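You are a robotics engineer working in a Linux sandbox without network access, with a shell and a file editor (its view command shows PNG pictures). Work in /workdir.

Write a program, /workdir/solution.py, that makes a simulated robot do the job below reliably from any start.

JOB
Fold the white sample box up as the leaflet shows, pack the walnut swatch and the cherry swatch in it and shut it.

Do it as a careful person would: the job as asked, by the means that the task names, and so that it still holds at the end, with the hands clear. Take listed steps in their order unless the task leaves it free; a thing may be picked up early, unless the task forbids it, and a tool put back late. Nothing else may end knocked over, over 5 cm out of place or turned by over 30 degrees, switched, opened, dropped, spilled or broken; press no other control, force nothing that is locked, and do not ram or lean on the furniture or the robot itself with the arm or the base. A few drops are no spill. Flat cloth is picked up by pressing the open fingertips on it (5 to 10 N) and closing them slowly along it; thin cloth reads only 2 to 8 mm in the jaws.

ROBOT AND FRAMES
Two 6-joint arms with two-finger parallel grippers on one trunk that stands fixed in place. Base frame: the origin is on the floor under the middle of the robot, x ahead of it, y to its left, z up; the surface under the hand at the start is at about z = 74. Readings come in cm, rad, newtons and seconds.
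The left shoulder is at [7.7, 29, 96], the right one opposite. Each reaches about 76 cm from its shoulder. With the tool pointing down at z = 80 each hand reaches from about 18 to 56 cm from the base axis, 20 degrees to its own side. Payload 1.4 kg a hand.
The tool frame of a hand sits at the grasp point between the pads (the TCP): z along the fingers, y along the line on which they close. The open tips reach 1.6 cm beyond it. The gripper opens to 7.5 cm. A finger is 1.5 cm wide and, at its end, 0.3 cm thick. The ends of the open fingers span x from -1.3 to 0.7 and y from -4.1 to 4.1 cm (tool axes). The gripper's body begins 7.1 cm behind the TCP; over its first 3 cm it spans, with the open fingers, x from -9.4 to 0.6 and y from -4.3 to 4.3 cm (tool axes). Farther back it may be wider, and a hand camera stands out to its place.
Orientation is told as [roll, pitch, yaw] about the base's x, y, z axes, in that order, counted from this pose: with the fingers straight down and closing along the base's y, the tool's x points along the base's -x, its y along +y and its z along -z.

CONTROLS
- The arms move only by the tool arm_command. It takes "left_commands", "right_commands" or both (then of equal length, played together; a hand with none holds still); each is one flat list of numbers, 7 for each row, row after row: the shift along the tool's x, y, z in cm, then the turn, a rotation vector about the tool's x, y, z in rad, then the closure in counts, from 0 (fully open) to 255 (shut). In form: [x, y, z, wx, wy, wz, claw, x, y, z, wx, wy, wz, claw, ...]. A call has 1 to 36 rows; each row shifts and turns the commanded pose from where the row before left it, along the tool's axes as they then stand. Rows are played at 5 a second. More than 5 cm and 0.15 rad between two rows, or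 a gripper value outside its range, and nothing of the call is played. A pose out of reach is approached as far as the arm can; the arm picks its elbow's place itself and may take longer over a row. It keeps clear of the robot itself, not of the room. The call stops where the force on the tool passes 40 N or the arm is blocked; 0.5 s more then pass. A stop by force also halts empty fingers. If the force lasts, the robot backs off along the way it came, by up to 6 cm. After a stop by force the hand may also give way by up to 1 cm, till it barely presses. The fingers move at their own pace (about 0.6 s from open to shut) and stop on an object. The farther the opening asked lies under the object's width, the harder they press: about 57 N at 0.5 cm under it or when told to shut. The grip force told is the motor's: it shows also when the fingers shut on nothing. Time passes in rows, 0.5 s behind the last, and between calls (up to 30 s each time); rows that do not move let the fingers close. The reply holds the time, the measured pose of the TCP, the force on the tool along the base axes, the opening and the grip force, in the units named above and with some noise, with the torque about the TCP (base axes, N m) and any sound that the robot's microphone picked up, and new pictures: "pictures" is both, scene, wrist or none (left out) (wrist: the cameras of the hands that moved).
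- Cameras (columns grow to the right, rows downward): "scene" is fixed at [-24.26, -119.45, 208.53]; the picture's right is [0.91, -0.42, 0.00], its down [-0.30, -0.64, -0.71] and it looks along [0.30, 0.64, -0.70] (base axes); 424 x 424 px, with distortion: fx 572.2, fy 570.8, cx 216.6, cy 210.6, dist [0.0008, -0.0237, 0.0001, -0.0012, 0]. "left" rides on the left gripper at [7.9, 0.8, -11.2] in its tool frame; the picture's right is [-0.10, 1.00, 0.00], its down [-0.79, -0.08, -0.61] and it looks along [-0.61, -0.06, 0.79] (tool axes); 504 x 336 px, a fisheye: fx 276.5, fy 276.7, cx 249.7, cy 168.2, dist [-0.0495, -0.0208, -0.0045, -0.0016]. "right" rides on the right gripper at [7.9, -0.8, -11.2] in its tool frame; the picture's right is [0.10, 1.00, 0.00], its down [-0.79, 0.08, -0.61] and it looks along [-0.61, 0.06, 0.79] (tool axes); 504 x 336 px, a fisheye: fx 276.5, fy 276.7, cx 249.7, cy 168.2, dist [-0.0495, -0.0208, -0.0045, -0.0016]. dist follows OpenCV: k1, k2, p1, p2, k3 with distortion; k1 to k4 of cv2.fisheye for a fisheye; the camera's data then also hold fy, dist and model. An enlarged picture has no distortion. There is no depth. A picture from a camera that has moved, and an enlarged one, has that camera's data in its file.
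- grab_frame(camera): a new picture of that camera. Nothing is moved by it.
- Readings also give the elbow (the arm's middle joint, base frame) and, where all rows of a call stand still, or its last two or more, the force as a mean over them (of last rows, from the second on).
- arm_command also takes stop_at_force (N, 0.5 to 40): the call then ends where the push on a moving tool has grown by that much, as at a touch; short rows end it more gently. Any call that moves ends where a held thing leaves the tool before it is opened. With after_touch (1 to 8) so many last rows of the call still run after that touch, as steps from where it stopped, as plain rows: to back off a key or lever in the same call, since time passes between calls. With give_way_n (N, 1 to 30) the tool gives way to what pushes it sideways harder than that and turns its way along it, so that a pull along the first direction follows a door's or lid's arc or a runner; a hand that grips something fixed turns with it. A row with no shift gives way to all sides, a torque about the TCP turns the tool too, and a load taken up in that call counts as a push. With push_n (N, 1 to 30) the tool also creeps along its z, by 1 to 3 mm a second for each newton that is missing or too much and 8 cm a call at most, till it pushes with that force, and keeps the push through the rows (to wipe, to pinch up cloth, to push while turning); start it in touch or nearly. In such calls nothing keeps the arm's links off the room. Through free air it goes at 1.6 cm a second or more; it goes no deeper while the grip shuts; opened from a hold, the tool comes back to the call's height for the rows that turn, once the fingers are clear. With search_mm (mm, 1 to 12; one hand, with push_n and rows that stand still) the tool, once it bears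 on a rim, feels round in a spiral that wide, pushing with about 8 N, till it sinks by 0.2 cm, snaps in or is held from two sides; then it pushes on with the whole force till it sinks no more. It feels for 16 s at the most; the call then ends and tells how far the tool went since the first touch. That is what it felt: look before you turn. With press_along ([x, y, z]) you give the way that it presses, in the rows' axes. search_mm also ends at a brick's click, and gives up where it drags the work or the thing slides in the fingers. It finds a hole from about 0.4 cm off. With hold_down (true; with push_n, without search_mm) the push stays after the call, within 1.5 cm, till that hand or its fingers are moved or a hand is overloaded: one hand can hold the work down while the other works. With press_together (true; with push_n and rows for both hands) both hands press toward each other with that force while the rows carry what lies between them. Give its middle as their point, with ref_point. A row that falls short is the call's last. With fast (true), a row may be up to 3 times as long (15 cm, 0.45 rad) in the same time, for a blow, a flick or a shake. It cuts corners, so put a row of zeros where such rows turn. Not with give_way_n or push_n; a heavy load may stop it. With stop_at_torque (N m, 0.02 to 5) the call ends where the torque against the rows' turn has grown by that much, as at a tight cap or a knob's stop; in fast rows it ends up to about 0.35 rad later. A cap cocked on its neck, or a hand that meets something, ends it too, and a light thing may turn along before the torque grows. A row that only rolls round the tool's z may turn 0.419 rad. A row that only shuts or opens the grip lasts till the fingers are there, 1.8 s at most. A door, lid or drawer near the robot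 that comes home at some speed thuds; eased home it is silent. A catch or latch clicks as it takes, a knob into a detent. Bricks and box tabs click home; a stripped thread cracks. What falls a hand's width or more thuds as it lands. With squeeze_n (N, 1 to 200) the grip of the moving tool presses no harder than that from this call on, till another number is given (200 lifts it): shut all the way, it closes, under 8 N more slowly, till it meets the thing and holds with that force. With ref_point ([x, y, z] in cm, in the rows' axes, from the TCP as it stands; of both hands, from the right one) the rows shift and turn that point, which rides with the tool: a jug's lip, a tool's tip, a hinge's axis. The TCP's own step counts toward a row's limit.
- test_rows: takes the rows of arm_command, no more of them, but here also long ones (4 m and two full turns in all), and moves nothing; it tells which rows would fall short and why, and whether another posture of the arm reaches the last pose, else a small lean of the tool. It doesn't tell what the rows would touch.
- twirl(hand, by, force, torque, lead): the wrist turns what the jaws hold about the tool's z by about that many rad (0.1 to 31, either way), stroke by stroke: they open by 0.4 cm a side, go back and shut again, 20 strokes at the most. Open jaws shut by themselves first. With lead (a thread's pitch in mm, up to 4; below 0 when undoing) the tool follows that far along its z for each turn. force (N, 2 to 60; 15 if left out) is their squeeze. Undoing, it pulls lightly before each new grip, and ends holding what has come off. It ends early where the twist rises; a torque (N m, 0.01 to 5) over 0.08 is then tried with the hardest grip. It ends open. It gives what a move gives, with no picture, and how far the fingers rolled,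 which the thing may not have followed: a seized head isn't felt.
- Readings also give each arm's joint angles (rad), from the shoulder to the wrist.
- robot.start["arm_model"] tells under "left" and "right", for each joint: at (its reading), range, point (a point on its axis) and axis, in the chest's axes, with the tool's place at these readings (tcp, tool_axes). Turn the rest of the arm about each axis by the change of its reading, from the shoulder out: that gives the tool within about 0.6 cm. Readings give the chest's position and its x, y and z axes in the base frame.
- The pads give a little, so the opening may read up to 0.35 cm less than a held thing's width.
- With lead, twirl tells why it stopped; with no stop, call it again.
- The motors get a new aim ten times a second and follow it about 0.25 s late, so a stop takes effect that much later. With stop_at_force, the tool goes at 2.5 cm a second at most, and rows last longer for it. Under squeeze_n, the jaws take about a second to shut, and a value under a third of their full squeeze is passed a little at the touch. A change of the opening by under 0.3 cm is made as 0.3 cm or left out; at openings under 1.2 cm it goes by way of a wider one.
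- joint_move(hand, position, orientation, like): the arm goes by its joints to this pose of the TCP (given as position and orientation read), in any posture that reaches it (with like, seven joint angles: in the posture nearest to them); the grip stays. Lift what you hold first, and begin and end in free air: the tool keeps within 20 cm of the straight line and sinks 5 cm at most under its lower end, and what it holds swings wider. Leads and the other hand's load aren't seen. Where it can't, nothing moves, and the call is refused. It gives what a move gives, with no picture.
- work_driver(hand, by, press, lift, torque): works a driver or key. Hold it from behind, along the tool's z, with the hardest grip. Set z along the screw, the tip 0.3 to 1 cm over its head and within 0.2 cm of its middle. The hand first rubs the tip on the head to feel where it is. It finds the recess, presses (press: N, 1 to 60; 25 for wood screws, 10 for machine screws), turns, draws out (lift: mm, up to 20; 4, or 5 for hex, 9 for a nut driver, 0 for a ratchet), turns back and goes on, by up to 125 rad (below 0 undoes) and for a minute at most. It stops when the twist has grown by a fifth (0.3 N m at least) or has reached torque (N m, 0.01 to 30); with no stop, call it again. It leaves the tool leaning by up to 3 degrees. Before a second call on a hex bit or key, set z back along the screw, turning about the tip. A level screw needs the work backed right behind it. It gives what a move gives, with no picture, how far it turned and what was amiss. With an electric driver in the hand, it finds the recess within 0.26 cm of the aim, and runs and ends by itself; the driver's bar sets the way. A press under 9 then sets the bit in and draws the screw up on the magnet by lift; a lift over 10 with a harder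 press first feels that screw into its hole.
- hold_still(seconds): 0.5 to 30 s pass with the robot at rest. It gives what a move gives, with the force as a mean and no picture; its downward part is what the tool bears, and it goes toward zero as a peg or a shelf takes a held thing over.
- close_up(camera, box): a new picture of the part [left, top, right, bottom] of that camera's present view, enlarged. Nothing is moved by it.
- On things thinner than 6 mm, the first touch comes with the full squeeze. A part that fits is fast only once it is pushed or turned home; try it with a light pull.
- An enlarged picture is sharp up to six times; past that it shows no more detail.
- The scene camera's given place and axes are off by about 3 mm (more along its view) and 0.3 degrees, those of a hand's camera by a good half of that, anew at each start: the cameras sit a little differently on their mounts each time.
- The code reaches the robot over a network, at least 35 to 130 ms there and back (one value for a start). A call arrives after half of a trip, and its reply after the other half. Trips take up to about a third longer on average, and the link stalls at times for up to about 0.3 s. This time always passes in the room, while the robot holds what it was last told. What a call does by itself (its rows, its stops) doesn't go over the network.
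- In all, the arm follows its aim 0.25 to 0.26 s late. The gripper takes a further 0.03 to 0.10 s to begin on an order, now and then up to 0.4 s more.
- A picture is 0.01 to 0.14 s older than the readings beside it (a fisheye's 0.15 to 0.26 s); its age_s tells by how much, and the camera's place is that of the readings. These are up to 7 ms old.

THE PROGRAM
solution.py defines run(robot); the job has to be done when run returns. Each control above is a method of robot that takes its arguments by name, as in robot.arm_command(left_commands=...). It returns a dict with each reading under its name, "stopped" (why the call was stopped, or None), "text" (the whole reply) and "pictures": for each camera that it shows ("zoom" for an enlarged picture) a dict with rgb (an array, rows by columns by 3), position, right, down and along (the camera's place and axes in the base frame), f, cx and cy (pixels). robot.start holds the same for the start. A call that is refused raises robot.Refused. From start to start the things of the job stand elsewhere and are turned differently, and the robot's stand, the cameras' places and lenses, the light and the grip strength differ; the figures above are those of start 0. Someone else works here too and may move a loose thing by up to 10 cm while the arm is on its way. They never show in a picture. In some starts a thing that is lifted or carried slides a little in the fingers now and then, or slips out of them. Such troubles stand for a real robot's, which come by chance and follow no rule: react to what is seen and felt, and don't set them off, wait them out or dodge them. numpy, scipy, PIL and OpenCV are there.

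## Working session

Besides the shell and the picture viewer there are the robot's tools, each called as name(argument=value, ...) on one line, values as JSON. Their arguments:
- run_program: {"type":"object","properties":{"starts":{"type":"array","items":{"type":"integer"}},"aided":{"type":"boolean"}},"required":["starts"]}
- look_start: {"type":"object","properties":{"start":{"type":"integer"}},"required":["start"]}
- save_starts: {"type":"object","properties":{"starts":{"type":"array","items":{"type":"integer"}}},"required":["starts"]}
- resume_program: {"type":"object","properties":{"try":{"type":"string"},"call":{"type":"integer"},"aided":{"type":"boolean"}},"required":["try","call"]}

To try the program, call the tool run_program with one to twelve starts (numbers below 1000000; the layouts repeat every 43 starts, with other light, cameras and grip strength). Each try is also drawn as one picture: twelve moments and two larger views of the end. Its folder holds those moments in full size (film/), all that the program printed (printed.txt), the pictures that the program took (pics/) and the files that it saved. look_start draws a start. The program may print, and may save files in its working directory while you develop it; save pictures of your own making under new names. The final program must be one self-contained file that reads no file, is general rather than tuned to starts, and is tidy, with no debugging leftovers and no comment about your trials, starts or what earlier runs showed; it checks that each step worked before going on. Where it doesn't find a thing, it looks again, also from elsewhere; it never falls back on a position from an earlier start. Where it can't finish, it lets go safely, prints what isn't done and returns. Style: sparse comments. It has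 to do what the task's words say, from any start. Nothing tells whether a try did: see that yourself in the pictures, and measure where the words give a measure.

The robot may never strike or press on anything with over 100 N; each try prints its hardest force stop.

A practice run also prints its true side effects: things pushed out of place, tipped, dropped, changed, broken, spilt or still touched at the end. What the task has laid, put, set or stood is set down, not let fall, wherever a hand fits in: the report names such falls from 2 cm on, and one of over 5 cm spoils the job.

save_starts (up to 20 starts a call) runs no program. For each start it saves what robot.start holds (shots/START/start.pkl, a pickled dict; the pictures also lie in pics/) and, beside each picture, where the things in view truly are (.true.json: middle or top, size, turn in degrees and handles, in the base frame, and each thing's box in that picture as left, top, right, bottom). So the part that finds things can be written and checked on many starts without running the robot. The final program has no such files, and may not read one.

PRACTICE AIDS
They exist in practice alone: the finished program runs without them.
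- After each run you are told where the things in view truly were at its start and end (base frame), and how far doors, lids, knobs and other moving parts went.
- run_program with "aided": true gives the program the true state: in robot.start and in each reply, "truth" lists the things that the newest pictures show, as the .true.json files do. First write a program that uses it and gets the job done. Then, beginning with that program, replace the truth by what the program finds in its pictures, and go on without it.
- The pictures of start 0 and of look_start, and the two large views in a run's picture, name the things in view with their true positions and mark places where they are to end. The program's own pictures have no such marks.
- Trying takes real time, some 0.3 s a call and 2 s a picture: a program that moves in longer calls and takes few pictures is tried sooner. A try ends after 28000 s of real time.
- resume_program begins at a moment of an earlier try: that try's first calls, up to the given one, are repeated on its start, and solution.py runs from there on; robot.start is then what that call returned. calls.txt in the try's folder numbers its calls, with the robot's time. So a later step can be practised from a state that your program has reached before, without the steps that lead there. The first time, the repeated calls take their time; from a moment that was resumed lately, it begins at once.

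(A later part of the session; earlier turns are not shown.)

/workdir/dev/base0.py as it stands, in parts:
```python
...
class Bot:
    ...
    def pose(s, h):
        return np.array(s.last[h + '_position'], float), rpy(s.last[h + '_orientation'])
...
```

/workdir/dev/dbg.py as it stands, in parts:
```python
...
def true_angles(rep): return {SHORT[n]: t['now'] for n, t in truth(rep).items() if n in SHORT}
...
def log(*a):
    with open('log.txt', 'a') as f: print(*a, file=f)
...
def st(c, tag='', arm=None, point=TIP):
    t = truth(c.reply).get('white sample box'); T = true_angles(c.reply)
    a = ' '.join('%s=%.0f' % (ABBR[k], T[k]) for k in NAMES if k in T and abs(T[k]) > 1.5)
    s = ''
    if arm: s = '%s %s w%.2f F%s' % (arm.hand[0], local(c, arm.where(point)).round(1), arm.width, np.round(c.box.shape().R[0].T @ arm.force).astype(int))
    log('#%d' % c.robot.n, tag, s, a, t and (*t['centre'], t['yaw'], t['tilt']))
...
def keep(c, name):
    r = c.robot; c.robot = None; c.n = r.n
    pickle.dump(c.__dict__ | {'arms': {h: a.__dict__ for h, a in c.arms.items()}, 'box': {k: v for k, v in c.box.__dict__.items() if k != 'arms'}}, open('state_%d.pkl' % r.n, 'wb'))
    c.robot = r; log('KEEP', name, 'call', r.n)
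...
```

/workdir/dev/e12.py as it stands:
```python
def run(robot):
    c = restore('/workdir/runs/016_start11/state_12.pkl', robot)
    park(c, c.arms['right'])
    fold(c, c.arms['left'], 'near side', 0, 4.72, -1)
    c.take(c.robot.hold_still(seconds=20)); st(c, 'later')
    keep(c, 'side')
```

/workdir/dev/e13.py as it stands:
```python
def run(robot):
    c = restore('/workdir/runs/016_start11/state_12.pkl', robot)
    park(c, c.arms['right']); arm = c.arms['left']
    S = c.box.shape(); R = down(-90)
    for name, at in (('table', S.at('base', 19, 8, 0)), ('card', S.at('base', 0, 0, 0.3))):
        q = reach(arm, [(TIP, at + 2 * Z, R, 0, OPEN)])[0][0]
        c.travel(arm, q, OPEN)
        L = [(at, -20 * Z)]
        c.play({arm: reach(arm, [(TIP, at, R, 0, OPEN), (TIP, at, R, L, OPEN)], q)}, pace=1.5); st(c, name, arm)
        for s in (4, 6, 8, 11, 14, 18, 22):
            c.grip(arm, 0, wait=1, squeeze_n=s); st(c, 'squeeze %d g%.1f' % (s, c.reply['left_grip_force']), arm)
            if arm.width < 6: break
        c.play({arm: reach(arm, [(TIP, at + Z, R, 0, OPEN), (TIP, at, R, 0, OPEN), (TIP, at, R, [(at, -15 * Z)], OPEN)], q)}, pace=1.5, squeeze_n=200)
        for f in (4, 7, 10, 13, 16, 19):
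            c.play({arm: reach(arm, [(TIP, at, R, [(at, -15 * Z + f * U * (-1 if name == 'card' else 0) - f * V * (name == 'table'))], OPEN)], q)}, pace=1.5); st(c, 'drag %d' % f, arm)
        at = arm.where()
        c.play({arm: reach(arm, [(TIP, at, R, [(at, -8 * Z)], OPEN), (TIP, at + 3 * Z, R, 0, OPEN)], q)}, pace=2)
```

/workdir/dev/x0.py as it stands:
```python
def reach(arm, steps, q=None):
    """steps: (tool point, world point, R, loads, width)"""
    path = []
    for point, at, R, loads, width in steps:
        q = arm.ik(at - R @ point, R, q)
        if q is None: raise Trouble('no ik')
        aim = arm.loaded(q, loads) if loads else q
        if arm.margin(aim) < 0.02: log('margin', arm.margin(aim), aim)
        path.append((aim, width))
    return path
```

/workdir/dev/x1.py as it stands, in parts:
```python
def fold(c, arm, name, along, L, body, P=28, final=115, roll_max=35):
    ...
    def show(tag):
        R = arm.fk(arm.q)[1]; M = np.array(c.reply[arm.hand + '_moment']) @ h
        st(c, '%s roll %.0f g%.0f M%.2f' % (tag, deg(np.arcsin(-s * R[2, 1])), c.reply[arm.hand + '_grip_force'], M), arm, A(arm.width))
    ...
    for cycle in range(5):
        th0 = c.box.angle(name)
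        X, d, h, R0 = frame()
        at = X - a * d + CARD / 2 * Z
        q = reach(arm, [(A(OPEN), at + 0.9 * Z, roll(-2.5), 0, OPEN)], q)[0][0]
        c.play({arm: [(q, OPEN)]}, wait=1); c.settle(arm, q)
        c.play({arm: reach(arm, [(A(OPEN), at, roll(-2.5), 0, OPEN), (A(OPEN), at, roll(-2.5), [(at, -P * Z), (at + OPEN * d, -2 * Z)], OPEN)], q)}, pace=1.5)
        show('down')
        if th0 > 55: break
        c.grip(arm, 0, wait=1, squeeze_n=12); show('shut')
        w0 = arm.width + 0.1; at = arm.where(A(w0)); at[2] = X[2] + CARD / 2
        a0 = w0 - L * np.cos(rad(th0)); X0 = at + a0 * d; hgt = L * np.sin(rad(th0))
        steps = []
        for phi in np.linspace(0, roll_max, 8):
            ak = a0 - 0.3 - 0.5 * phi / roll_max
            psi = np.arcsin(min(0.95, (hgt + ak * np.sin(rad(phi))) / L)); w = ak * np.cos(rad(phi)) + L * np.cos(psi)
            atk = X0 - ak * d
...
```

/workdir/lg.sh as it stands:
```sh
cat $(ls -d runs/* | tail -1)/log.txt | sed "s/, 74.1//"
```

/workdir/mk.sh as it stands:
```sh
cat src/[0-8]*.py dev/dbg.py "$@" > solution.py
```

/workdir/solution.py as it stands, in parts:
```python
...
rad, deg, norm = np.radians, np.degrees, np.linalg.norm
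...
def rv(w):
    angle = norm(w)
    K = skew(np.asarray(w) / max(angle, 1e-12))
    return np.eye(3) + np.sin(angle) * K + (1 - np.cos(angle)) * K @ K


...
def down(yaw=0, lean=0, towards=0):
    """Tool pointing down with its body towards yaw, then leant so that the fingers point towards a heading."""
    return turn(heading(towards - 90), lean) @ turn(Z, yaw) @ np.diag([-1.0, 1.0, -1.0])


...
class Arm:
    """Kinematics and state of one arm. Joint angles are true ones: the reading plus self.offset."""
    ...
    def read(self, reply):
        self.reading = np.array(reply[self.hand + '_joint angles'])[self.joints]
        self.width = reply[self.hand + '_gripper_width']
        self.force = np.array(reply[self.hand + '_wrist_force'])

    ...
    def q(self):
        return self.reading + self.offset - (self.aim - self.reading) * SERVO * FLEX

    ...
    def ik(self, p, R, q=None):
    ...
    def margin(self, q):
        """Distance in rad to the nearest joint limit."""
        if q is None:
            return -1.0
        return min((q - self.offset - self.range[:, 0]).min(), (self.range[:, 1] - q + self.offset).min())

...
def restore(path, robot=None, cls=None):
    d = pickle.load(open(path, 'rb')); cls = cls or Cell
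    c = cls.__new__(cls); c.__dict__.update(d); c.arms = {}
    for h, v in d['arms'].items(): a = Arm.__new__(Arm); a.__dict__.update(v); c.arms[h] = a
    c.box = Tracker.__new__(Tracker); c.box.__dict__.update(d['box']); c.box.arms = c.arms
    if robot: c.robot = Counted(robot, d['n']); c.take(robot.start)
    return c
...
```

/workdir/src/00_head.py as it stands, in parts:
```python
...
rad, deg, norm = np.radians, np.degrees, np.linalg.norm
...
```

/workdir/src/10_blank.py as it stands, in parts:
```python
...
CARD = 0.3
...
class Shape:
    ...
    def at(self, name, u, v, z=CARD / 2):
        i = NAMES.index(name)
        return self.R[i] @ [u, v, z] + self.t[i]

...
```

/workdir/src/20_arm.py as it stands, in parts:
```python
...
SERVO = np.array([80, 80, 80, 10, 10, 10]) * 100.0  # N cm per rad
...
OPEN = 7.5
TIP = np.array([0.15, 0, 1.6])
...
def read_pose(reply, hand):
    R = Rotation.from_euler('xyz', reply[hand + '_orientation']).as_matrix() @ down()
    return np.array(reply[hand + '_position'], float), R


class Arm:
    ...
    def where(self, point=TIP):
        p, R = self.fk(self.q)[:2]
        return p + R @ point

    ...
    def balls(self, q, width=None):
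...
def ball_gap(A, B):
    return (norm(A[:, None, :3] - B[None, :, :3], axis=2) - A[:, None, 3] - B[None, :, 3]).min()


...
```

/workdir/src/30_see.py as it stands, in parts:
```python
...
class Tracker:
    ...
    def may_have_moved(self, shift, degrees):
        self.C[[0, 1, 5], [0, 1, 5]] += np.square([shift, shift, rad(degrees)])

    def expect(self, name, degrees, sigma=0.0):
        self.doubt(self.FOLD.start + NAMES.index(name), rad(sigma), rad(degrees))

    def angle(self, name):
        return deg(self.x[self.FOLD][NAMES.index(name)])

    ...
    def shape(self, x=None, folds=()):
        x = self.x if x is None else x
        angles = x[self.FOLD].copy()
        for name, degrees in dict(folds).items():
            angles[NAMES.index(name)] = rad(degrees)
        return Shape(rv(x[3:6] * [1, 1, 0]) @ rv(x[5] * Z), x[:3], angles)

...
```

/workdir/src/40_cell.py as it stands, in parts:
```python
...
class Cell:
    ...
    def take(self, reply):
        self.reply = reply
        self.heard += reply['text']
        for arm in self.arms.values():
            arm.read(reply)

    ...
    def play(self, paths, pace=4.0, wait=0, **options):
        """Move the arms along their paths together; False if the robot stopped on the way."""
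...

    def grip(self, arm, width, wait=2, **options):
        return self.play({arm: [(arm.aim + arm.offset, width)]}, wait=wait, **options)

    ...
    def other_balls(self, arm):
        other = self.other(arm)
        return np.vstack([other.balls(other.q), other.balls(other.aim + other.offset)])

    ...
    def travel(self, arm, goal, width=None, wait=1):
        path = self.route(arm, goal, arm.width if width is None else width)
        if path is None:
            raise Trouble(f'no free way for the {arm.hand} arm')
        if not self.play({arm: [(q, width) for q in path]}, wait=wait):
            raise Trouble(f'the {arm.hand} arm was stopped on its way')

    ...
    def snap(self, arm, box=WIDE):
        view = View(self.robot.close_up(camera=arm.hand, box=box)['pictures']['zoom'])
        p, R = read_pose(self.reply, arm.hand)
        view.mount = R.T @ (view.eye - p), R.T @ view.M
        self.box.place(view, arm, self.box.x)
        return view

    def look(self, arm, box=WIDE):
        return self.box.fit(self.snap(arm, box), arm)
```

```bash
cd /workdir && cat > dev/dry.py <<'E'
# kinematic dry run of solution.py:  python3 - START|RUNDIR/state.pkl < dev/dry.py
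import sys, os, runpy, pickle, json, glob, numpy as np
os.makedirs('/tmp/dry', exist_ok=True); os.chdir('/tmp/dry')
if os.path.exists('log.txt'): os.remove('log.txt')
G = runpy.run_path('/workdir/solution.py'); globals().update({k: G[k] for k in ('Arm', 'rv', 'down', 'Rotation', 'read_pose', 'restore')})
class Fake:
    class Refused(Exception): pass
    def __init__(s, arg):
        if arg.isdigit():
            s.start = pickle.load(open(f'/workdir/shots/{arg}/start.pkl', 'rb'))
            d = json.load(open(glob.glob(f'/workdir/shots/{arg}/pics/*scene.true.json')[0])); s.start['truth'] = d if isinstance(d, list) else d['things']
            s.arms = {h: Arm(s.start, h) for h in ('left', 'right')}
        else:
            c = restore('/workdir/runs/' + arg); s.start = c.reply; s.arms = c.arms
        s.rep = dict(s.start); s.pose = {h: a.aim_pose for h, a in s.arms.items()}; s.q = {h: a.aim for h, a in s.arms.items()}
    def arm_command(s, **k):
        s.rep = dict(s.rep, stopped=None, text='')
        for h, a in s.arms.items():
            rows = np.reshape(k.get(h + '_commands', []), (-1, 7)); p, R = s.pose[h]
            assert len(rows) <= 36
            for r in rows:
                assert np.linalg.norm(r[:3]) <= 5 and np.linalg.norm(r[3:6]) <= 0.15 and 0 <= r[6] <= 255, r
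                p, R = p + R @ r[:3], R @ rv(r[3:6]); s.q[h] = a.ik(p, R, s.q[h])
                if a.margin(s.q[h] + a.offset) < 0: s.rep['text'] = 'LIMIT %s %s' % (h, s.q[h].round(2))
                s.rep[h + '_gripper_width'] = 7.5 * (1 - r[6] / 255)
            s.pose[h] = p, R; j = np.zeros(7); j[a.joints] = s.q[h]
            s.rep[h + '_joint angles'] = j; s.rep[h + '_position'] = p; s.rep[h + '_orientation'] = Rotation.from_matrix(R @ down()).as_euler('xyz')
        s.rep['text'] = s.rep['text'] or 'time_s'
        return s.rep
    def hold_still(s, **k): return s.rep
    def close_up(s, camera, box):
        p, R = s.pose.get(camera, s.pose['left'])
        return {'pictures': {'zoom': dict(rgb=np.full((504, 504, 3), 99, np.uint8), f=117., cx=252, cy=252, position=p + R @ [7.9, 0, -11.2], right=R @ [0, 1, 0], down=R @ [-.79, 0, -.613], along=R @ [-.613, 0, .79])}}
try: G['run'](Fake(sys.argv[1]))
finally:
    L = open('log.txt').read().split('\n') if os.path.exists('log.txt') else []
    print(len(L), 'lines;', *[l for l in L if 'LIMIT' in l or 'margin' in l][:8], sep='\n')
E
sed -i "s/S.at('base', 19, 8, 0)/S.at('base', -5, -24, 0)/; s/- f \* V \* (name == 'table')/+ f * U * (name == 'table')/" dev/e13.py; sh mk.sh dev/x0.py dev/e13.py; python3 - 016_start11/state_12.pkl < dev/dry.py 2>&1 | tail -5
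```

```text
        ~~~~~^^^^^^^^^^^^^^^^^^^^^^^^^^^^^^^^^^^^^^
  File "/workdir/solution.py", line 695, in reach
    if q is None: raise Trouble('no ik')
                  ^^^^^^^^^^^^^^^^^^^^^^
<run_path>.Trouble: no ik
```

```bash
cd /workdir && sed -i "s/S.at('base', -5, -24, 0)/S.at('base', 2, 37, 0)/" dev/e13.py; sh mk.sh dev/x0.py dev/e13.py; python3 - 016_start11/state_12.pkl < dev/dry.py 2>&1 | tail -5
```

```text
                 ~~~~~^^^^^^^^^^^^^^^^^^^^^^^^^^^^^^^^^^^^^^^^^^^^^^^^^^^^^^^^^^^^^^^^^^^^^^^^^^^^^
  File "/workdir/solution.py", line 695, in reach
    if q is None: raise Trouble('no ik')
                  ^^^^^^^^^^^^^^^^^^^^^^
<run_path>.Trouble: no ik
```

```bash
cd /workdir && python3 - 016_start11/state_12.pkl < dev/dry.py 2>&1 | tail -9 | cut -c1-200; tail -3 /tmp/dry/log.txt
```

```text
Traceback (most recent call last):
  File "<stdin>", line 34, in <module>
  File "/workdir/solution.py", line 716, in run
    c.play({arm: reach(arm, [(TIP, at, R, [(at, -8 * Z)], OPEN), (TIP, at + 3 * Z, R, 0, OPEN)], q)}, pace=2)
                 ~~~~~^^^^^^^^^^^^^^^^^^^^^^^^^^^^^^^^^^^^^^^^^^^^^^^^^^^^^^^^^^^^^^^^^^^^^^^^^^^^^
  File "/workdir/solution.py", line 695, in reach
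    if q is None: raise Trouble('no ik')
                  ^^^^^^^^^^^^^^^^^^^^^^
<run_path>.Trouble: no ik
#21 drag 13 l [11.  35.6 -0.4] w7.50 F[ 0  0 -1]  (41.9, 12.7, 74.1, -3.0, 0)
#22 drag 16 l [13.8 35.7  1.2] w7.50 F[ 0  0 -1]  (41.9, 12.7, 74.1, -3.0, 0)
#23 drag 19 l [16.5 35.8  3.1] w7.50 F[ 0  0 -1]  (41.9, 12.7, 74.1, -3.0, 0)
```

```bash
cd /workdir && sed -i "s/+ f \* U \* (name == 'table')/- f * U * (name == 'table')/; s/(4, 7, 10, 13, 16, 19)/(4, 7, 10, 13, 17)/" dev/e13.py; sh mk.sh dev/x0.py dev/e13.py; python3 - 016_start11/state_12.pkl < dev/dry.py 2>&1 | tail -3
```

```text
15
lines;
```

resume_program(try="016_start11", call=12, aided=true)

```text
start 11: the program ran to its end; ended at 84 s after 26 calls; force stops 0; side effects: none; picture: runs/021_start11/film.png
truly, at the start (base frame, cm): white sample box middle [41.9, 12.7, 74.1], turned -3.0 degrees; walnut swatch middle [37.3, -25.7, 74.8], turned -38.0 degrees; white sample box inside top [41.9, 12.9, 74.3], turned -3.0 degrees; cherry swatch middle [58.8, -20.7, 74.8], turned 63.0 degrees; white sample box left side middle [29.9, 13.2, 74.1], turned to 0.0 degrees (shut 90.0, open 0.0); white sample box left front ear middle [29.5, 2.5, 74.1], turned to -0.0 degrees (shut 90.0, open 0.0); white sample box left back ear middle [30.4, 23.7, 74.1], turned to 0.0 degrees (shut 90.0, open 0.0); white sample box front wall middle [41.5, 2.2, 74.1], turned to -0.0 degrees (shut 90.0, open 0.0); white sample box back wall middle [42.4, 23.2, 74.1], turned to -0.0 degrees (shut 90.0, open 0.0); white sample box wall top middle [41.3, -0.5, 74.1], turned to -0.0 degrees (shut 90.0, open 0.0); white sample box inner wall middle [41.2, -3.2, 74.1], turned to 0.0 degrees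 (shut 90.0, open 0.0); white sample box left lid wing middle [31.9, 34.0, 74.1], turned to 0.0 degrees (shut 90.0, open 0.0); white sample box right side middle [53.9, 12.1, 74.1], turned to 0.0 degrees (shut 90.0, open 0.0); white sample box lid middle [42.8, 33.2, 74.1], turned to 0.0 degrees (shut 90.0, open 0.0); white sample box right front ear middle [53.4, 1.4, 74.1], turned to -0.0 degrees (shut 90.0, open 0.0); white sample box right back ear middle [54.4, 22.6, 74.1], turned to 0.0 degrees (shut 90.0, open 0.0)
truly, at the end (base frame, cm): white sample box middle [33.9, 13.9, 74.2], turned -7.0 degrees; walnut swatch middle [37.3, -25.7, 74.8], turned -38.0 degrees; white sample box inside top [33.9, 14.0, 74.3], turned -7.0 degrees; cherry swatch middle [58.8, -20.7, 74.8], turned 63.0 degrees; white sample box front wall middle [32.7, 3.4, 74.1], turned to 0.0 degrees (shut 90.0, open 0.0); white sample box left side middle [22.0, 15.2, 74.2], turned to 0.4 degrees (shut 90.0, open 0.0); white sample box back wall middle [35.1, 24.3, 74.2], turned to -0.0 degrees (shut 90.0, open 0.0); white sample box wall top middle [32.4, 0.7, 74.2], turned to 0.0 degrees (shut 90.0, open 0.0); white sample box right side middle [45.8, 12.5, 74.2], turned to 0.7 degrees (shut 90.0, open 0.0); white sample box left front ear middle [20.7, 4.6, 74.2], turned to 0.1 degrees (shut 90.0, open 0.0); white sample box inner wall middle [32.1, -1.9, 74.2], turned to 0.0 degrees (shut 90.0, open 0.0); white sample box left back ear middle [23.2, 25.6, 74.2], turned to 0.4 degrees (shut 90.0, open 0.0); white sample box right front ear middle [44.6, 1.8, 74.2], turned to 0.0 degrees (shut 90.0, open 0.0); white sample box right back ear middle [47.0, 22.9, 74.2], turned to 0.5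 degrees (shut 90.0, open 0.0); white sample box lid middle [36.3, 34.2, 74.1], turned to 0.0 degrees (shut 90.0, open 0.0); white sample box left lid wing middle [25.4, 35.8, 74.2], turned to 0.0 degrees (shut 90.0, open 0.0)
truly, parts that move: white sample box left side turns from 90 (shut) to 0 (open) degrees: 0 at the start, 0 to 0.4 on the way, 0.4 at the end; white sample box left front ear turns from 90 (shut) to 0 (open) degrees: -0 at the start, -0 to 0.1 on the way, 0.1 at the end; white sample box left back ear turns from 90 (shut) to 0 (open) degrees: 0 at the start, 0 to 0.4 on the way, 0.4 at the end; white sample box front wall turns from 90 (shut) to 0 (open) degrees: -0 at the start, -0 to 0.1 on the way, 0 at the end; white sample box back wall turns from 90 (shut) to 0 (open) degrees: -0 at the start, -0 to 0.1 on the way, -0 at the end; white sample box wall top turns from 90 (shut) to 0 (open) degrees: -0 at the start, -0 to -0 on the way, 0 at the end; white sample box inner wall turns from 90 (shut) to 0 (open) degrees: 0 at the start, 0 to 0 on the way, 0 at the end; white sample box left lid wing turns from 90 (shut) to 0 (open) degrees: 0 at the start, 0 to 0 on the way, 0 at the end
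```

```bash
cd /workdir && sh lg.sh
```

```text
#15 table l [ 1.8 36.8 -0. ] w7.47 F[-2 -1 20]  (41.9, 12.7, -3.0, 0)
#16 squeeze 4 g5.5 l [ 1.8 36.9  0. ] w7.26 F[-1 -1 20]  (41.9, 12.7, -3.0, 0)
#17 squeeze 6 g4.8 l [ 1.8 36.9  0. ] w7.26 F[ 0 -1 19]  (41.9, 12.7, -3.0, 0)
#18 squeeze 8 g5.0 l [ 1.8 36.9  0. ] w7.26 F[-1  0 20]  (41.9, 12.7, -3.0, 0)
#19 squeeze 11 g6.5 l [ 1.9 36.9  0. ] w6.98 F[ 0  0 19]  (41.9, 12.7, -3.0, 0)
#20 squeeze 14 g7.6 l [ 1.9 36.8  0. ] w6.14 F[ 1  0 19]  (41.9, 12.7, -3.0, 0)
#21 squeeze 18 g6.7 l [ 1.9 37.   0. ] w4.94 F[ 0 -1 19]  (41.9, 12.7, -3.0, 0)
#23 drag 4 l [ 1.6 37.  -0.1] w7.50 F[ 2  0 16]  (41.9, 12.7, -3.0, 0)
#24 drag 7 l [ 1.6 36.9 -0.1] w7.50 F[ 4  0 15]  (41.9, 12.7, -3.0, 0)
   !! stopped in row 2 (left hand): the arm was blocked (hand on something outside); the commanded pose is now the measured one
#25 drag 10 l [ 2.2 37.2 -0. ] w7.49 F[3 1 0]  (41.9, 12.7, -3.0, 0)
   !! stopped in row 12 (left hand): the arm was blocked (hand on something outside); the commanded pose is now the measured one
#26 drag 13 l [ 1.8 37.  -0. ] w7.49 F[2 0 3]  (41.9, 12.7, -3.0, 0)
   !! stopped in row 14 (left hand): the arm was blocked (hand on something outside); the commanded pose is now the measured one
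#27 drag 17 l [ 0.9 36.9 -0.1] w7.50 F[ 0 -1  5]  (41.9, 12.7, -3.0, 0)
#30 card l [-0.3 -0.3  0.4] w7.49 F[-1  0 21]  (41.9, 12.7, -3.0, 0)
#31 squeeze 4 g5.1 l [ 0.4 -0.3  0.4] w5.42 F[ 1 -1 19]  (41.7, 12.6, -3.0, 0)
#33 drag 4 l [-0.8 -0.3  0.5] w7.49 F[ 3  0 16]  (41.8, 12.7, -3.0, 0)
#34 drag 7 l [-0.8 -0.3  0.5] w7.50 F[ 5  1 15]  (41.8, 12.7, -3.0, 0)
#35 drag 10 l [-1.4 -0.3  0.5] w7.50 F[ 7  0 15]  (41.4, 12.7, -3.0, 0)
#36 drag 13 l [-3.9 -0.3  0.8] w7.50 F[ 7 -2 18]  (39.0, 12.9, -4.0, 0)
#37 drag 17 l [-9.   0.1  1.6] w7.49 F[ 7 -5 28]  (34.4, 13.8, -6.0, 0)
```

```bash
cd /workdir
python3 - <<'E'
s=open('/workdir/dev/x1.py').read()
i=s.index("        if th0 > 55: break")
s=s[:i].replace("P=28","P=22, S=15")+'''        last = th0 > 40; top = final - 90 if last else roll_max
        c.grip(arm, a - 0.5 if last else L * np.cos(rad(th0)) + 0.2, wait=1, squeeze_n=S); show('shut')
        w0 = arm.width + 0.1; at = arm.where(A(w0)); at[2] = X[2] + CARD / 2
        a0 = (X - at) @ d; hgt = L * np.sin(rad(th0))
        steps = []
        for phi in np.linspace(0, top, 6)[1:]:
            psi = np.arcsin(min(0.82, (hgt + a0 * np.sin(rad(phi))) / L)); w = min(w0, a0 * np.cos(rad(phi)) + L * np.cos(psi))
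            steps.append((A(w), at, roll(phi), [(at, -(P + 5) * Z), (at + w * d, 5 * Z)], a - 0.5 if last else L * np.cos(psi) - 0.1))
        c.play({arm: reach(arm, steps, q)}, pace=3); show('up')
        if last:
            for k in range(2):
                w = arm.width
                c.play({arm: reach(arm, [(A(w), at, roll(top), [(at, -(P + 5) * Z), (at + 5 * d, 5 * Z)], None)], q)}, pace=3, wait=1); show('more')
            c.snap(arm)
        up = 6 * Z if last else 1.5 * Z
        c.play({arm: reach(arm, [(A(OPEN), at, roll(top - 5), [(at, -12 * Z)], OPEN), (A(OPEN), at, roll(10), [(at, -5 * Z)], OPEN), (A(OPEN), at + 0.7 * Z, roll(0), 0, OPEN), (A(OPEN), X - a * d + up, roll(-2.5), 0, OPEN)], q)}, pace=3, wait=1, squeeze_n=200)
        show('open')
        c.box.may_have_moved(0.5, 1); c.box.expect(name, true_angles(c.reply)[name], 3); sh = c.look(arm); log('  seen %.2f %.1f' % (sh, c.box.angle(name)), c.box.x[:2])
        if last: break
'''
open('/workdir/dev/x1.py','w').write(s)
E
sh mk.sh dev/x0.py dev/x1.py dev/e12.py; python3 - 016_start11/state_12.pkl < dev/dry.py 2>&1 | tail -3
```

```text
29
lines;
```

resume_program(try="016_start11", call=12, aided=true)

```text
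start 11: the program ran to its end; ended at 120 s after 43 calls; force stops 3, the hardest at 40 N; side effects: none; picture: runs/022_start11/film.png
truly, at the start (base frame, cm): white sample box middle [41.9, 12.7, 74.1], turned -3.0 degrees; walnut swatch middle [37.3, -25.7, 74.8], turned -38.0 degrees; white sample box inside top [41.9, 12.9, 74.3], turned -3.0 degrees; cherry swatch middle [58.8, -20.7, 74.8], turned 63.0 degrees; white sample box left side middle [29.9, 13.2, 74.1], turned to 0.0 degrees (shut 90.0, open 0.0); white sample box left front ear middle [29.5, 2.5, 74.1], turned to -0.0 degrees (shut 90.0, open 0.0); white sample box left back ear middle [30.4, 23.7, 74.1], turned to 0.0 degrees (shut 90.0, open 0.0); white sample box front wall middle [41.5, 2.2, 74.1], turned to -0.0 degrees (shut 90.0, open 0.0); white sample box back wall middle [42.4, 23.2, 74.1], turned to -0.0 degrees (shut 90.0, open 0.0); white sample box wall top middle [41.3, -0.5, 74.1], turned to -0.0 degrees (shut 90.0, open 0.0); white sample box inner wall middle [41.2, -3.2, 74.1], turned to 0.0 degrees (shut 90.0, open 0.0); white sample box left lid wing middle [31.9, 34.0, 74.1], turned to 0.0 degrees (shut 90.0, open 0.0); white sample box right side middle [53.9, 12.1, 74.1], turned to 0.0 degrees (shut 90.0, open 0.0); white sample box lid middle [42.8, 33.2, 74.1], turned to 0.0 degrees (shut 90.0, open 0.0); white sample box right front ear middle [53.4, 1.4, 74.1], turned to -0.0 degrees (shut 90.0, open 0.0); white sample box right back ear middle [54.4, 22.6, 74.1], turned to 0.0 degrees (shut 90.0, open 0.0)
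truly, at the end (base frame, cm): white sample box middle [42.8, 12.7, 74.1], turned -2.0 degrees; walnut swatch middle [37.3, -25.7, 74.8], turned -38.0 degrees; white sample box inside top [42.8, 12.9, 74.3], turned -2.0 degrees; cherry swatch middle [58.8, -20.7, 74.8], turned 63.0 degrees; white sample box left side middle [31.6, 13.1, 75.9], turned to 49.5 degrees (shut 90.0, open 0.0); white sample box left front ear middle [31.3, 2.4, 75.9], turned to 0.0 degrees (shut 90.0, open 0.0); white sample box left back ear middle [32.0, 23.6, 75.9], turned to 0.1 degrees (shut 90.0, open 0.0); white sample box front wall middle [42.5, 2.2, 74.2], turned to 0.4 degrees (shut 90.0, open 0.0); white sample box back wall middle [43.2, 23.2, 74.2], turned to 0.1 degrees (shut 90.0, open 0.0); white sample box wall top middle [42.4, -0.5, 74.2], turned to -0.0 degrees (shut 90.0, open 0.0); white sample box inner wall middle [42.3, -3.1, 74.2], turned to -0.0 degrees (shut 90.0, open 0.0); white sample box left lid wing middle [32.5, 33.9, 74.2], turned to 0.2 degrees (shut 90.0, open 0.0); white sample box right side middle [54.8, 12.3, 74.2], turned to 0.2 degrees (shut 90.0, open 0.0); white sample box lid middle [43.5, 33.2, 74.2], turned to -0.1 degrees (shut 90.0, open 0.0); white sample box right front ear middle [54.5, 1.6, 74.2], turned to 0.3 degrees (shut 90.0, open 0.0); white sample box right back ear middle [55.2, 22.8, 74.2], turned to 0.3 degrees (shut 90.0, open 0.0)
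truly, parts that move: white sample box left side turns from 90 (shut) to 0 (open) degrees: 0 at the start, 0 to 100.3 on the way, 49.5 at the end; white sample box left front ear turns from 90 (shut) to 0 (open) degrees: -0 at the start, -0 to -0 on the way, 0 at the end; white sample box left back ear turns from 90 (shut) to 0 (open) degrees: 0 at the start, 0 to 0.1 on the way, 0.1 at the end; white sample box front wall turns from 90 (shut) to 0 (open) degrees: -0 at the start, -0 to 0.4 on the way, 0.4 at the end; white sample box back wall turns from 90 (shut) to 0 (open) degrees: -0 at the start, -0 to 0.1 on the way, 0.1 at the end; white sample box wall top turns from 90 (shut) to 0 (open) degrees: -0 at the start, -0 to -0 on the way, -0 at the end; white sample box inner wall turns from 90 (shut) to 0 (open) degrees: 0 at the start, 0 to 0 on the way, -0 at the end; white sample box left lid wing turns from 90 (shut) to 0 (open) degrees: 0 at the start, 0 to 0.2 on the way, 0.2 at the end
```

```bash
cd /workdir && sh lg.sh
```

```text
look 0.9862385321100917
#18 down roll -2 g0 M-0.90 l [-7.8 -0.1  0.3] w7.50 F[ 0  1 22]  (41.9, 12.7, -3.0, 0)
   !! stopped in row 1 (left hand): the force on the tool passed its limit at 40 N (the readings are from after the stop); the commanded pose is now the measured one
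#19 shut roll -3 g0 M0.00 l [-8.   0.2  0.3] w6.32 F[1 1 1]  (42.4, 12.8, 74.2, -3.0, 0)
#20 up roll 35 g0 M-0.38 l [-8.7 -0.   0.4] w4.51 F[ 0  0 23]  (42.2, 12.7, -3.0, 0)
#21 open roll -0 g0 M0.02 l [-8.1  0.   0.8] w7.49 F[ 1  0 -1]  (42.2, 12.7, -3.0, 0)
  seen 0.98 -0.4 [41.88 12.08]
#26 down roll -2 g1 M-0.97 l [-7.7 -0.3  0.2] w7.49 F[-1  1 25]  (42.2, 12.7, -3.0, 0)
#27 shut roll -2 g15 M-0.87 l [-7.9 -0.3  0.2] w6.64 F[ 0  0 26]  (42.2, 12.7, -3.0, 0)
#28 up roll 34 g0 M-0.37 l [-8.  -0.3  0.6] w4.94 F[ 1  1 23] NS=6 (42.1, 12.7, -3.0, 0)
#29 open roll -1 g0 M0.02 l [-7.8 -0.1  1.1] w7.50 F[1 0 0] NS=6 (42.0, 12.6, -3.0, 0)
  seen 0.99 5.7 [41.7  12.01]
#35 down roll -2 g0 M-0.97 l [-7.8 -0.3  0.2] w7.50 F[ 0  0 24] NS=6 (42.0, 12.6, -3.0, 0)
#36 shut roll -2 g10 M-0.90 l [-8.  -0.3  0.2] w6.54 F[-1  1 25] NS=6 (41.9, 12.6, -3.0, 0)
#37 up roll 36 g2 M-0.46 l [-8.6 -0.3  0.5] w5.44 F[ 0  1 21] NS=49 (42.2, 12.6, -3.0, 0)
#38 open roll -1 g0 M0.01 l [-8. -0.  1.] w7.47 F[ 0 -1 -1] NS=22 (42.4, 12.6, -2.0, 0)
  seen 0.98 22.9 [41.94 11.91]
#42 down roll -1 g0 M-0.97 l [-7.9 -0.4  0.2] w7.46 F[-1  1 26] NS=22 (42.4, 12.6, -2.0, 0)
#43 shut roll -2 g12 M-0.81 l [-8.  -0.4  0.2] w6.21 F[ 0  1 25] NS=22 (42.3, 12.6, -2.0, 0)
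   !! stopped in row 5 (left hand): the force on the tool passed its limit at 40 N (the readings are from after the stop); the commanded pose is now the measured one
#44 up roll 37 g0 M0.05 l [-8.9  0.1  1. ] w4.64 F[-1  0  0] NS=35 (43.0, 12.6, -2.0, 0)
#45 open roll -3 g0 M0.05 l [-7.3 -0.5  0.4] w7.46 F[ 0  0 -1] NS=35 (43.1, 12.6, -2.0, 0)
  seen 0.93 35.9 [42.7  11.92]
#50 down roll -3 g0 M1.06 l [-6.8 -0.9  0.2] w7.39 F[ 5 -1 31] NS=35 (43.1, 12.6, -2.0, 0)
   !! stopped in row 1 (left hand): the force on the tool passed its limit at 40 N (the readings are from after the stop); the commanded pose is now the measured one
#51 shut roll -2 g0 M-0.02 l [-7.7 -0.4  0.2] w6.34 F[0 2 2] NS=35 (42.9, 12.8, -2.0, 0)
#52 up roll 36 g0 M-0.31 l [-8.2 -0.3  0.4] w3.49 F[-1  2 23] NS=100 (42.8, 12.7, -2.0, 0)
#53 open roll -1 g0 M0.03 l [-8.   0.   0.6] w7.49 F[-1  0 -1] NS=50 (42.8, 12.7, -2.0, 0)
  seen 0.96 49.9 [42.54 11.99]
#55 later  NS=50 (42.8, 12.7, -2.0, 0)
KEEP side call 55
```

```bash
cd /workdir
python3 - <<'E'
s=open('/workdir/src/40_cell.py').read()
s=s.replace('''    def grip(self''','''    def resume(self, arm):
        """After a stop the commanded pose is not known exactly; a joint move sets it anew."""
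        p, R = arm.aim_pose
        angles = Rotation.from_matrix(R @ down()).as_euler('xyz')
        self.take(self.robot.joint_move(hand=arm.hand, position=p.tolist(), orientation=angles.tolist(),
                                        like=list(self.reply[arm.hand + '_joint angles'])))

    def grip(self''')
open('/workdir/src/40_cell.py','w').write(s)
s=open('/workdir/dev/dry.py').read()
s=s.replace("    def hold_still(","    def joint_move(s, **k): return s.rep\n    def hold_still(")
open('/workdir/dev/dry.py','w').write(s)
E
cat > dev/e14.py <<'E'
def run(robot):
    c = restore('/workdir/runs/022_start11/state_55.pkl', robot)
    L, Rr = c.arms['left'], c.arms['right']
    S = c.box.shape(); Bx = S.R[0]
    c.travel(L, reach(L, [(TIP, S.at('base', -16, 5, 9), Bx @ down(-90), 0, 0)])[0][0], 0)
    log((L.aim - L.reading) * SERVO / 100); c.resume(L); log((L.aim - L.reading) * SERVO / 100, L.aim_pose[0] - read_pose(c.reply, 'left')[0])
    at = S.at('base', 2, -7, 0.3); R = Bx @ down(0, 15, 90)
    A = TIP + [0, 3.75, 0]
    R = Bx @ down(20)
    q = reach(Rr, [(TIP, at + 2 * Z + [0, -3, 0], R, 0, OPEN)])[0][0]; at = at + [0, -3, 0]
    c.travel(Rr, q, OPEN)
    c.play({Rr: reach(Rr, [(TIP, at, R, 0, OPEN), (TIP, at, R, [(at, -25 * Z)], OPEN)], q)}, pace=1.5); st(c, 'hold', Rr)
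    R = Bx @ down(-90, 15, -90); v = 6
    P = lambda th, r=3.6: S.at('base', -9.65 - r * np.cos(rad(th)) - 0.3 * np.sin(rad(th)), v, 0.15 + r * np.sin(rad(th)) - 0.3 * np.cos(rad(th)))
    N = lambda th: Bx @ [np.sin(rad(th)), 0, np.cos(rad(th))]
    out = S.at('base', -15.5, v, 3)
    q = reach(L, [(TIP, out, R, 0, 0)])[0][0]
    c.travel(L, q, 0)
    for top, hold in ((100, 0), (100, 30), (120, 0), (140, 0), (160, 0), (175, 0), (175, 30)):
        arc = [(TIP, P(t), R, [(P(t), N(t) * 6)], 0) for t in np.arange(90, top + 1, 5)]
        path = reach(L, [(TIP, out, R, 0, 0)] + arc, q)
        log('gap', min(ball_gap(L.balls(p[0], 0), c.other_balls(L)) for p in path))
        c.play({L: path}, pace=3); st(c, 'bent', L)
        if hold: c.take(c.robot.hold_still(seconds=hold)); st(c, 'held', L)
        back = reach(L, [(TIP, P(t), R, 0, 0) for t in np.arange(top, 89, -10)] + [(TIP, out, R, 0, 0)], q)
        c.play({L: back}, pace=3, wait=3); st(c, 'rest')
    c.take(c.robot.hold_still(seconds=30)); st(c, 'later')
    keep(c, 'law')
E
sh mk.sh dev/x0.py dev/e14.py; python3 - 022_start11/state_55.pkl < dev/dry.py 2>&1 | tail -3; grep gap /tmp/dry/log.txt
```

```text
    if q is None: raise Trouble('no ik')
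                  ^^^^^^^^^^^^^^^^^^^^^^
<run_path>.Trouble: no ik
```

```bash
cd /workdir && sed -i "s/R = Bx @ down(20)/R = Bx @ down(30, 18, 30)/; s/S.at('base', 2, -7, 0.3)/S.at('base', 1, -7, 0.3)/" dev/e14.py; sh mk.sh dev/x0.py dev/e14.py; python3 - 022_start11/state_55.pkl < dev/dry.py 2>&1 | tail -6; grep gap /tmp/dry/log.txt
```

```text
29
lines;
gap 4.912380910609307
gap 4.912380910609307
gap 4.583484293622534
gap 3.75851739296549
gap 3.3409817116156395
gap 3.3409817116156395
gap 3.3409817116156395
```

```bash
cd /workdir && ls dev src runs | head -100 && cat dev/e14.py
```

```text
dev:
base0.py
body.py
bot.py
box.py
cam.py
dbg.py
dry.py
e1.py
e10.py
e11.py
e12.py
e13.py
e14.py
e2.py
e3.py
e4.py
e5.py
e6.py
e7.py
e8.py
e9.py
env.py
fit.py
kin.py
x0.py
x1.py

runs:
003_start4
004_start8
005_start8
006_start8
007_start8
008_start11
009_start11
010_start11
011_start11
012_start11
013_start11
014_start11
015_start11
015_start8
016_start11
017_start11
018_start11
019_start11
020_start11
021_start11
022_start11

src:
00_head.py
10_blank.py
20_arm.py
30_see.py
40_cell.py
def run(robot):
    c = restore('/workdir/runs/022_start11/state_55.pkl', robot)
    L, Rr = c.arms['left'], c.arms['right']
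    S = c.box.shape(); Bx = S.R[0]
    c.travel(L, reach(L, [(TIP, S.at('base', -16, 5, 9), Bx @ down(-90), 0, 0)])[0][0], 0)
    log((L.aim - L.reading) * SERVO / 100); c.resume(L); log((L.aim - L.reading) * SERVO / 100, L.aim_pose[0] - read_pose(c.reply, 'left')[0])
    at = S.at('base', 1, -7, 0.3); R = Bx @ down(0, 15, 90)
    A = TIP + [0, 3.75, 0]
    R = Bx @ down(30, 18, 30)
    q = reach(Rr, [(TIP, at + 2 * Z + [0, -3, 0], R, 0, OPEN)])[0][0]; at = at + [0, -3, 0]
    c.travel(Rr, q, OPEN)
    c.play({Rr: reach(Rr, [(TIP, at, R, 0, OPEN), (TIP, at, R, [(at, -25 * Z)], OPEN)], q)}, pace=1.5); st(c, 'hold', Rr)
    R = Bx @ down(-90, 15, -90); v = 6
    P = lambda th, r=3.6: S.at('base', -9.65 - r * np.cos(rad(th)) - 0.3 * np.sin(rad(th)), v, 0.15 + r * np.sin(rad(th)) - 0.3 * np.cos(rad(th)))
    N = lambda th: Bx @ [np.sin(rad(th)), 0, np.cos(rad(th))]
    out = S.at('base', -15.5, v, 3)
    q = reach(L, [(TIP, out, R, 0, 0)])[0][0]
    c.travel(L, q, 0)
    for top, hold in ((100, 0), (100, 30), (120, 0), (140, 0), (160, 0), (175, 0), (175, 30)):
        arc = [(TIP, P(t), R, [(P(t), N(t) * 6)], 0) for t in np.arange(90, top + 1, 5)]
        path = reach(L, [(TIP, out, R, 0, 0)] + arc, q)
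        log('gap', min(ball_gap(L.balls(p[0], 0), c.other_balls(L)) for p in path))
        c.play({L: path}, pace=3); st(c, 'bent', L)
        if hold: c.take(c.robot.hold_still(seconds=hold)); st(c, 'held', L)
        back = reach(L, [(TIP, P(t), R, 0, 0) for t in np.arange(top, 89, -10)] + [(TIP, out, R, 0, 0)], q)
        c.play({L: back}, pace=3, wait=3); st(c, 'rest')
    c.take(c.robot.hold_still(seconds=30)); st(c, 'later')
    keep(c, 'law')
```

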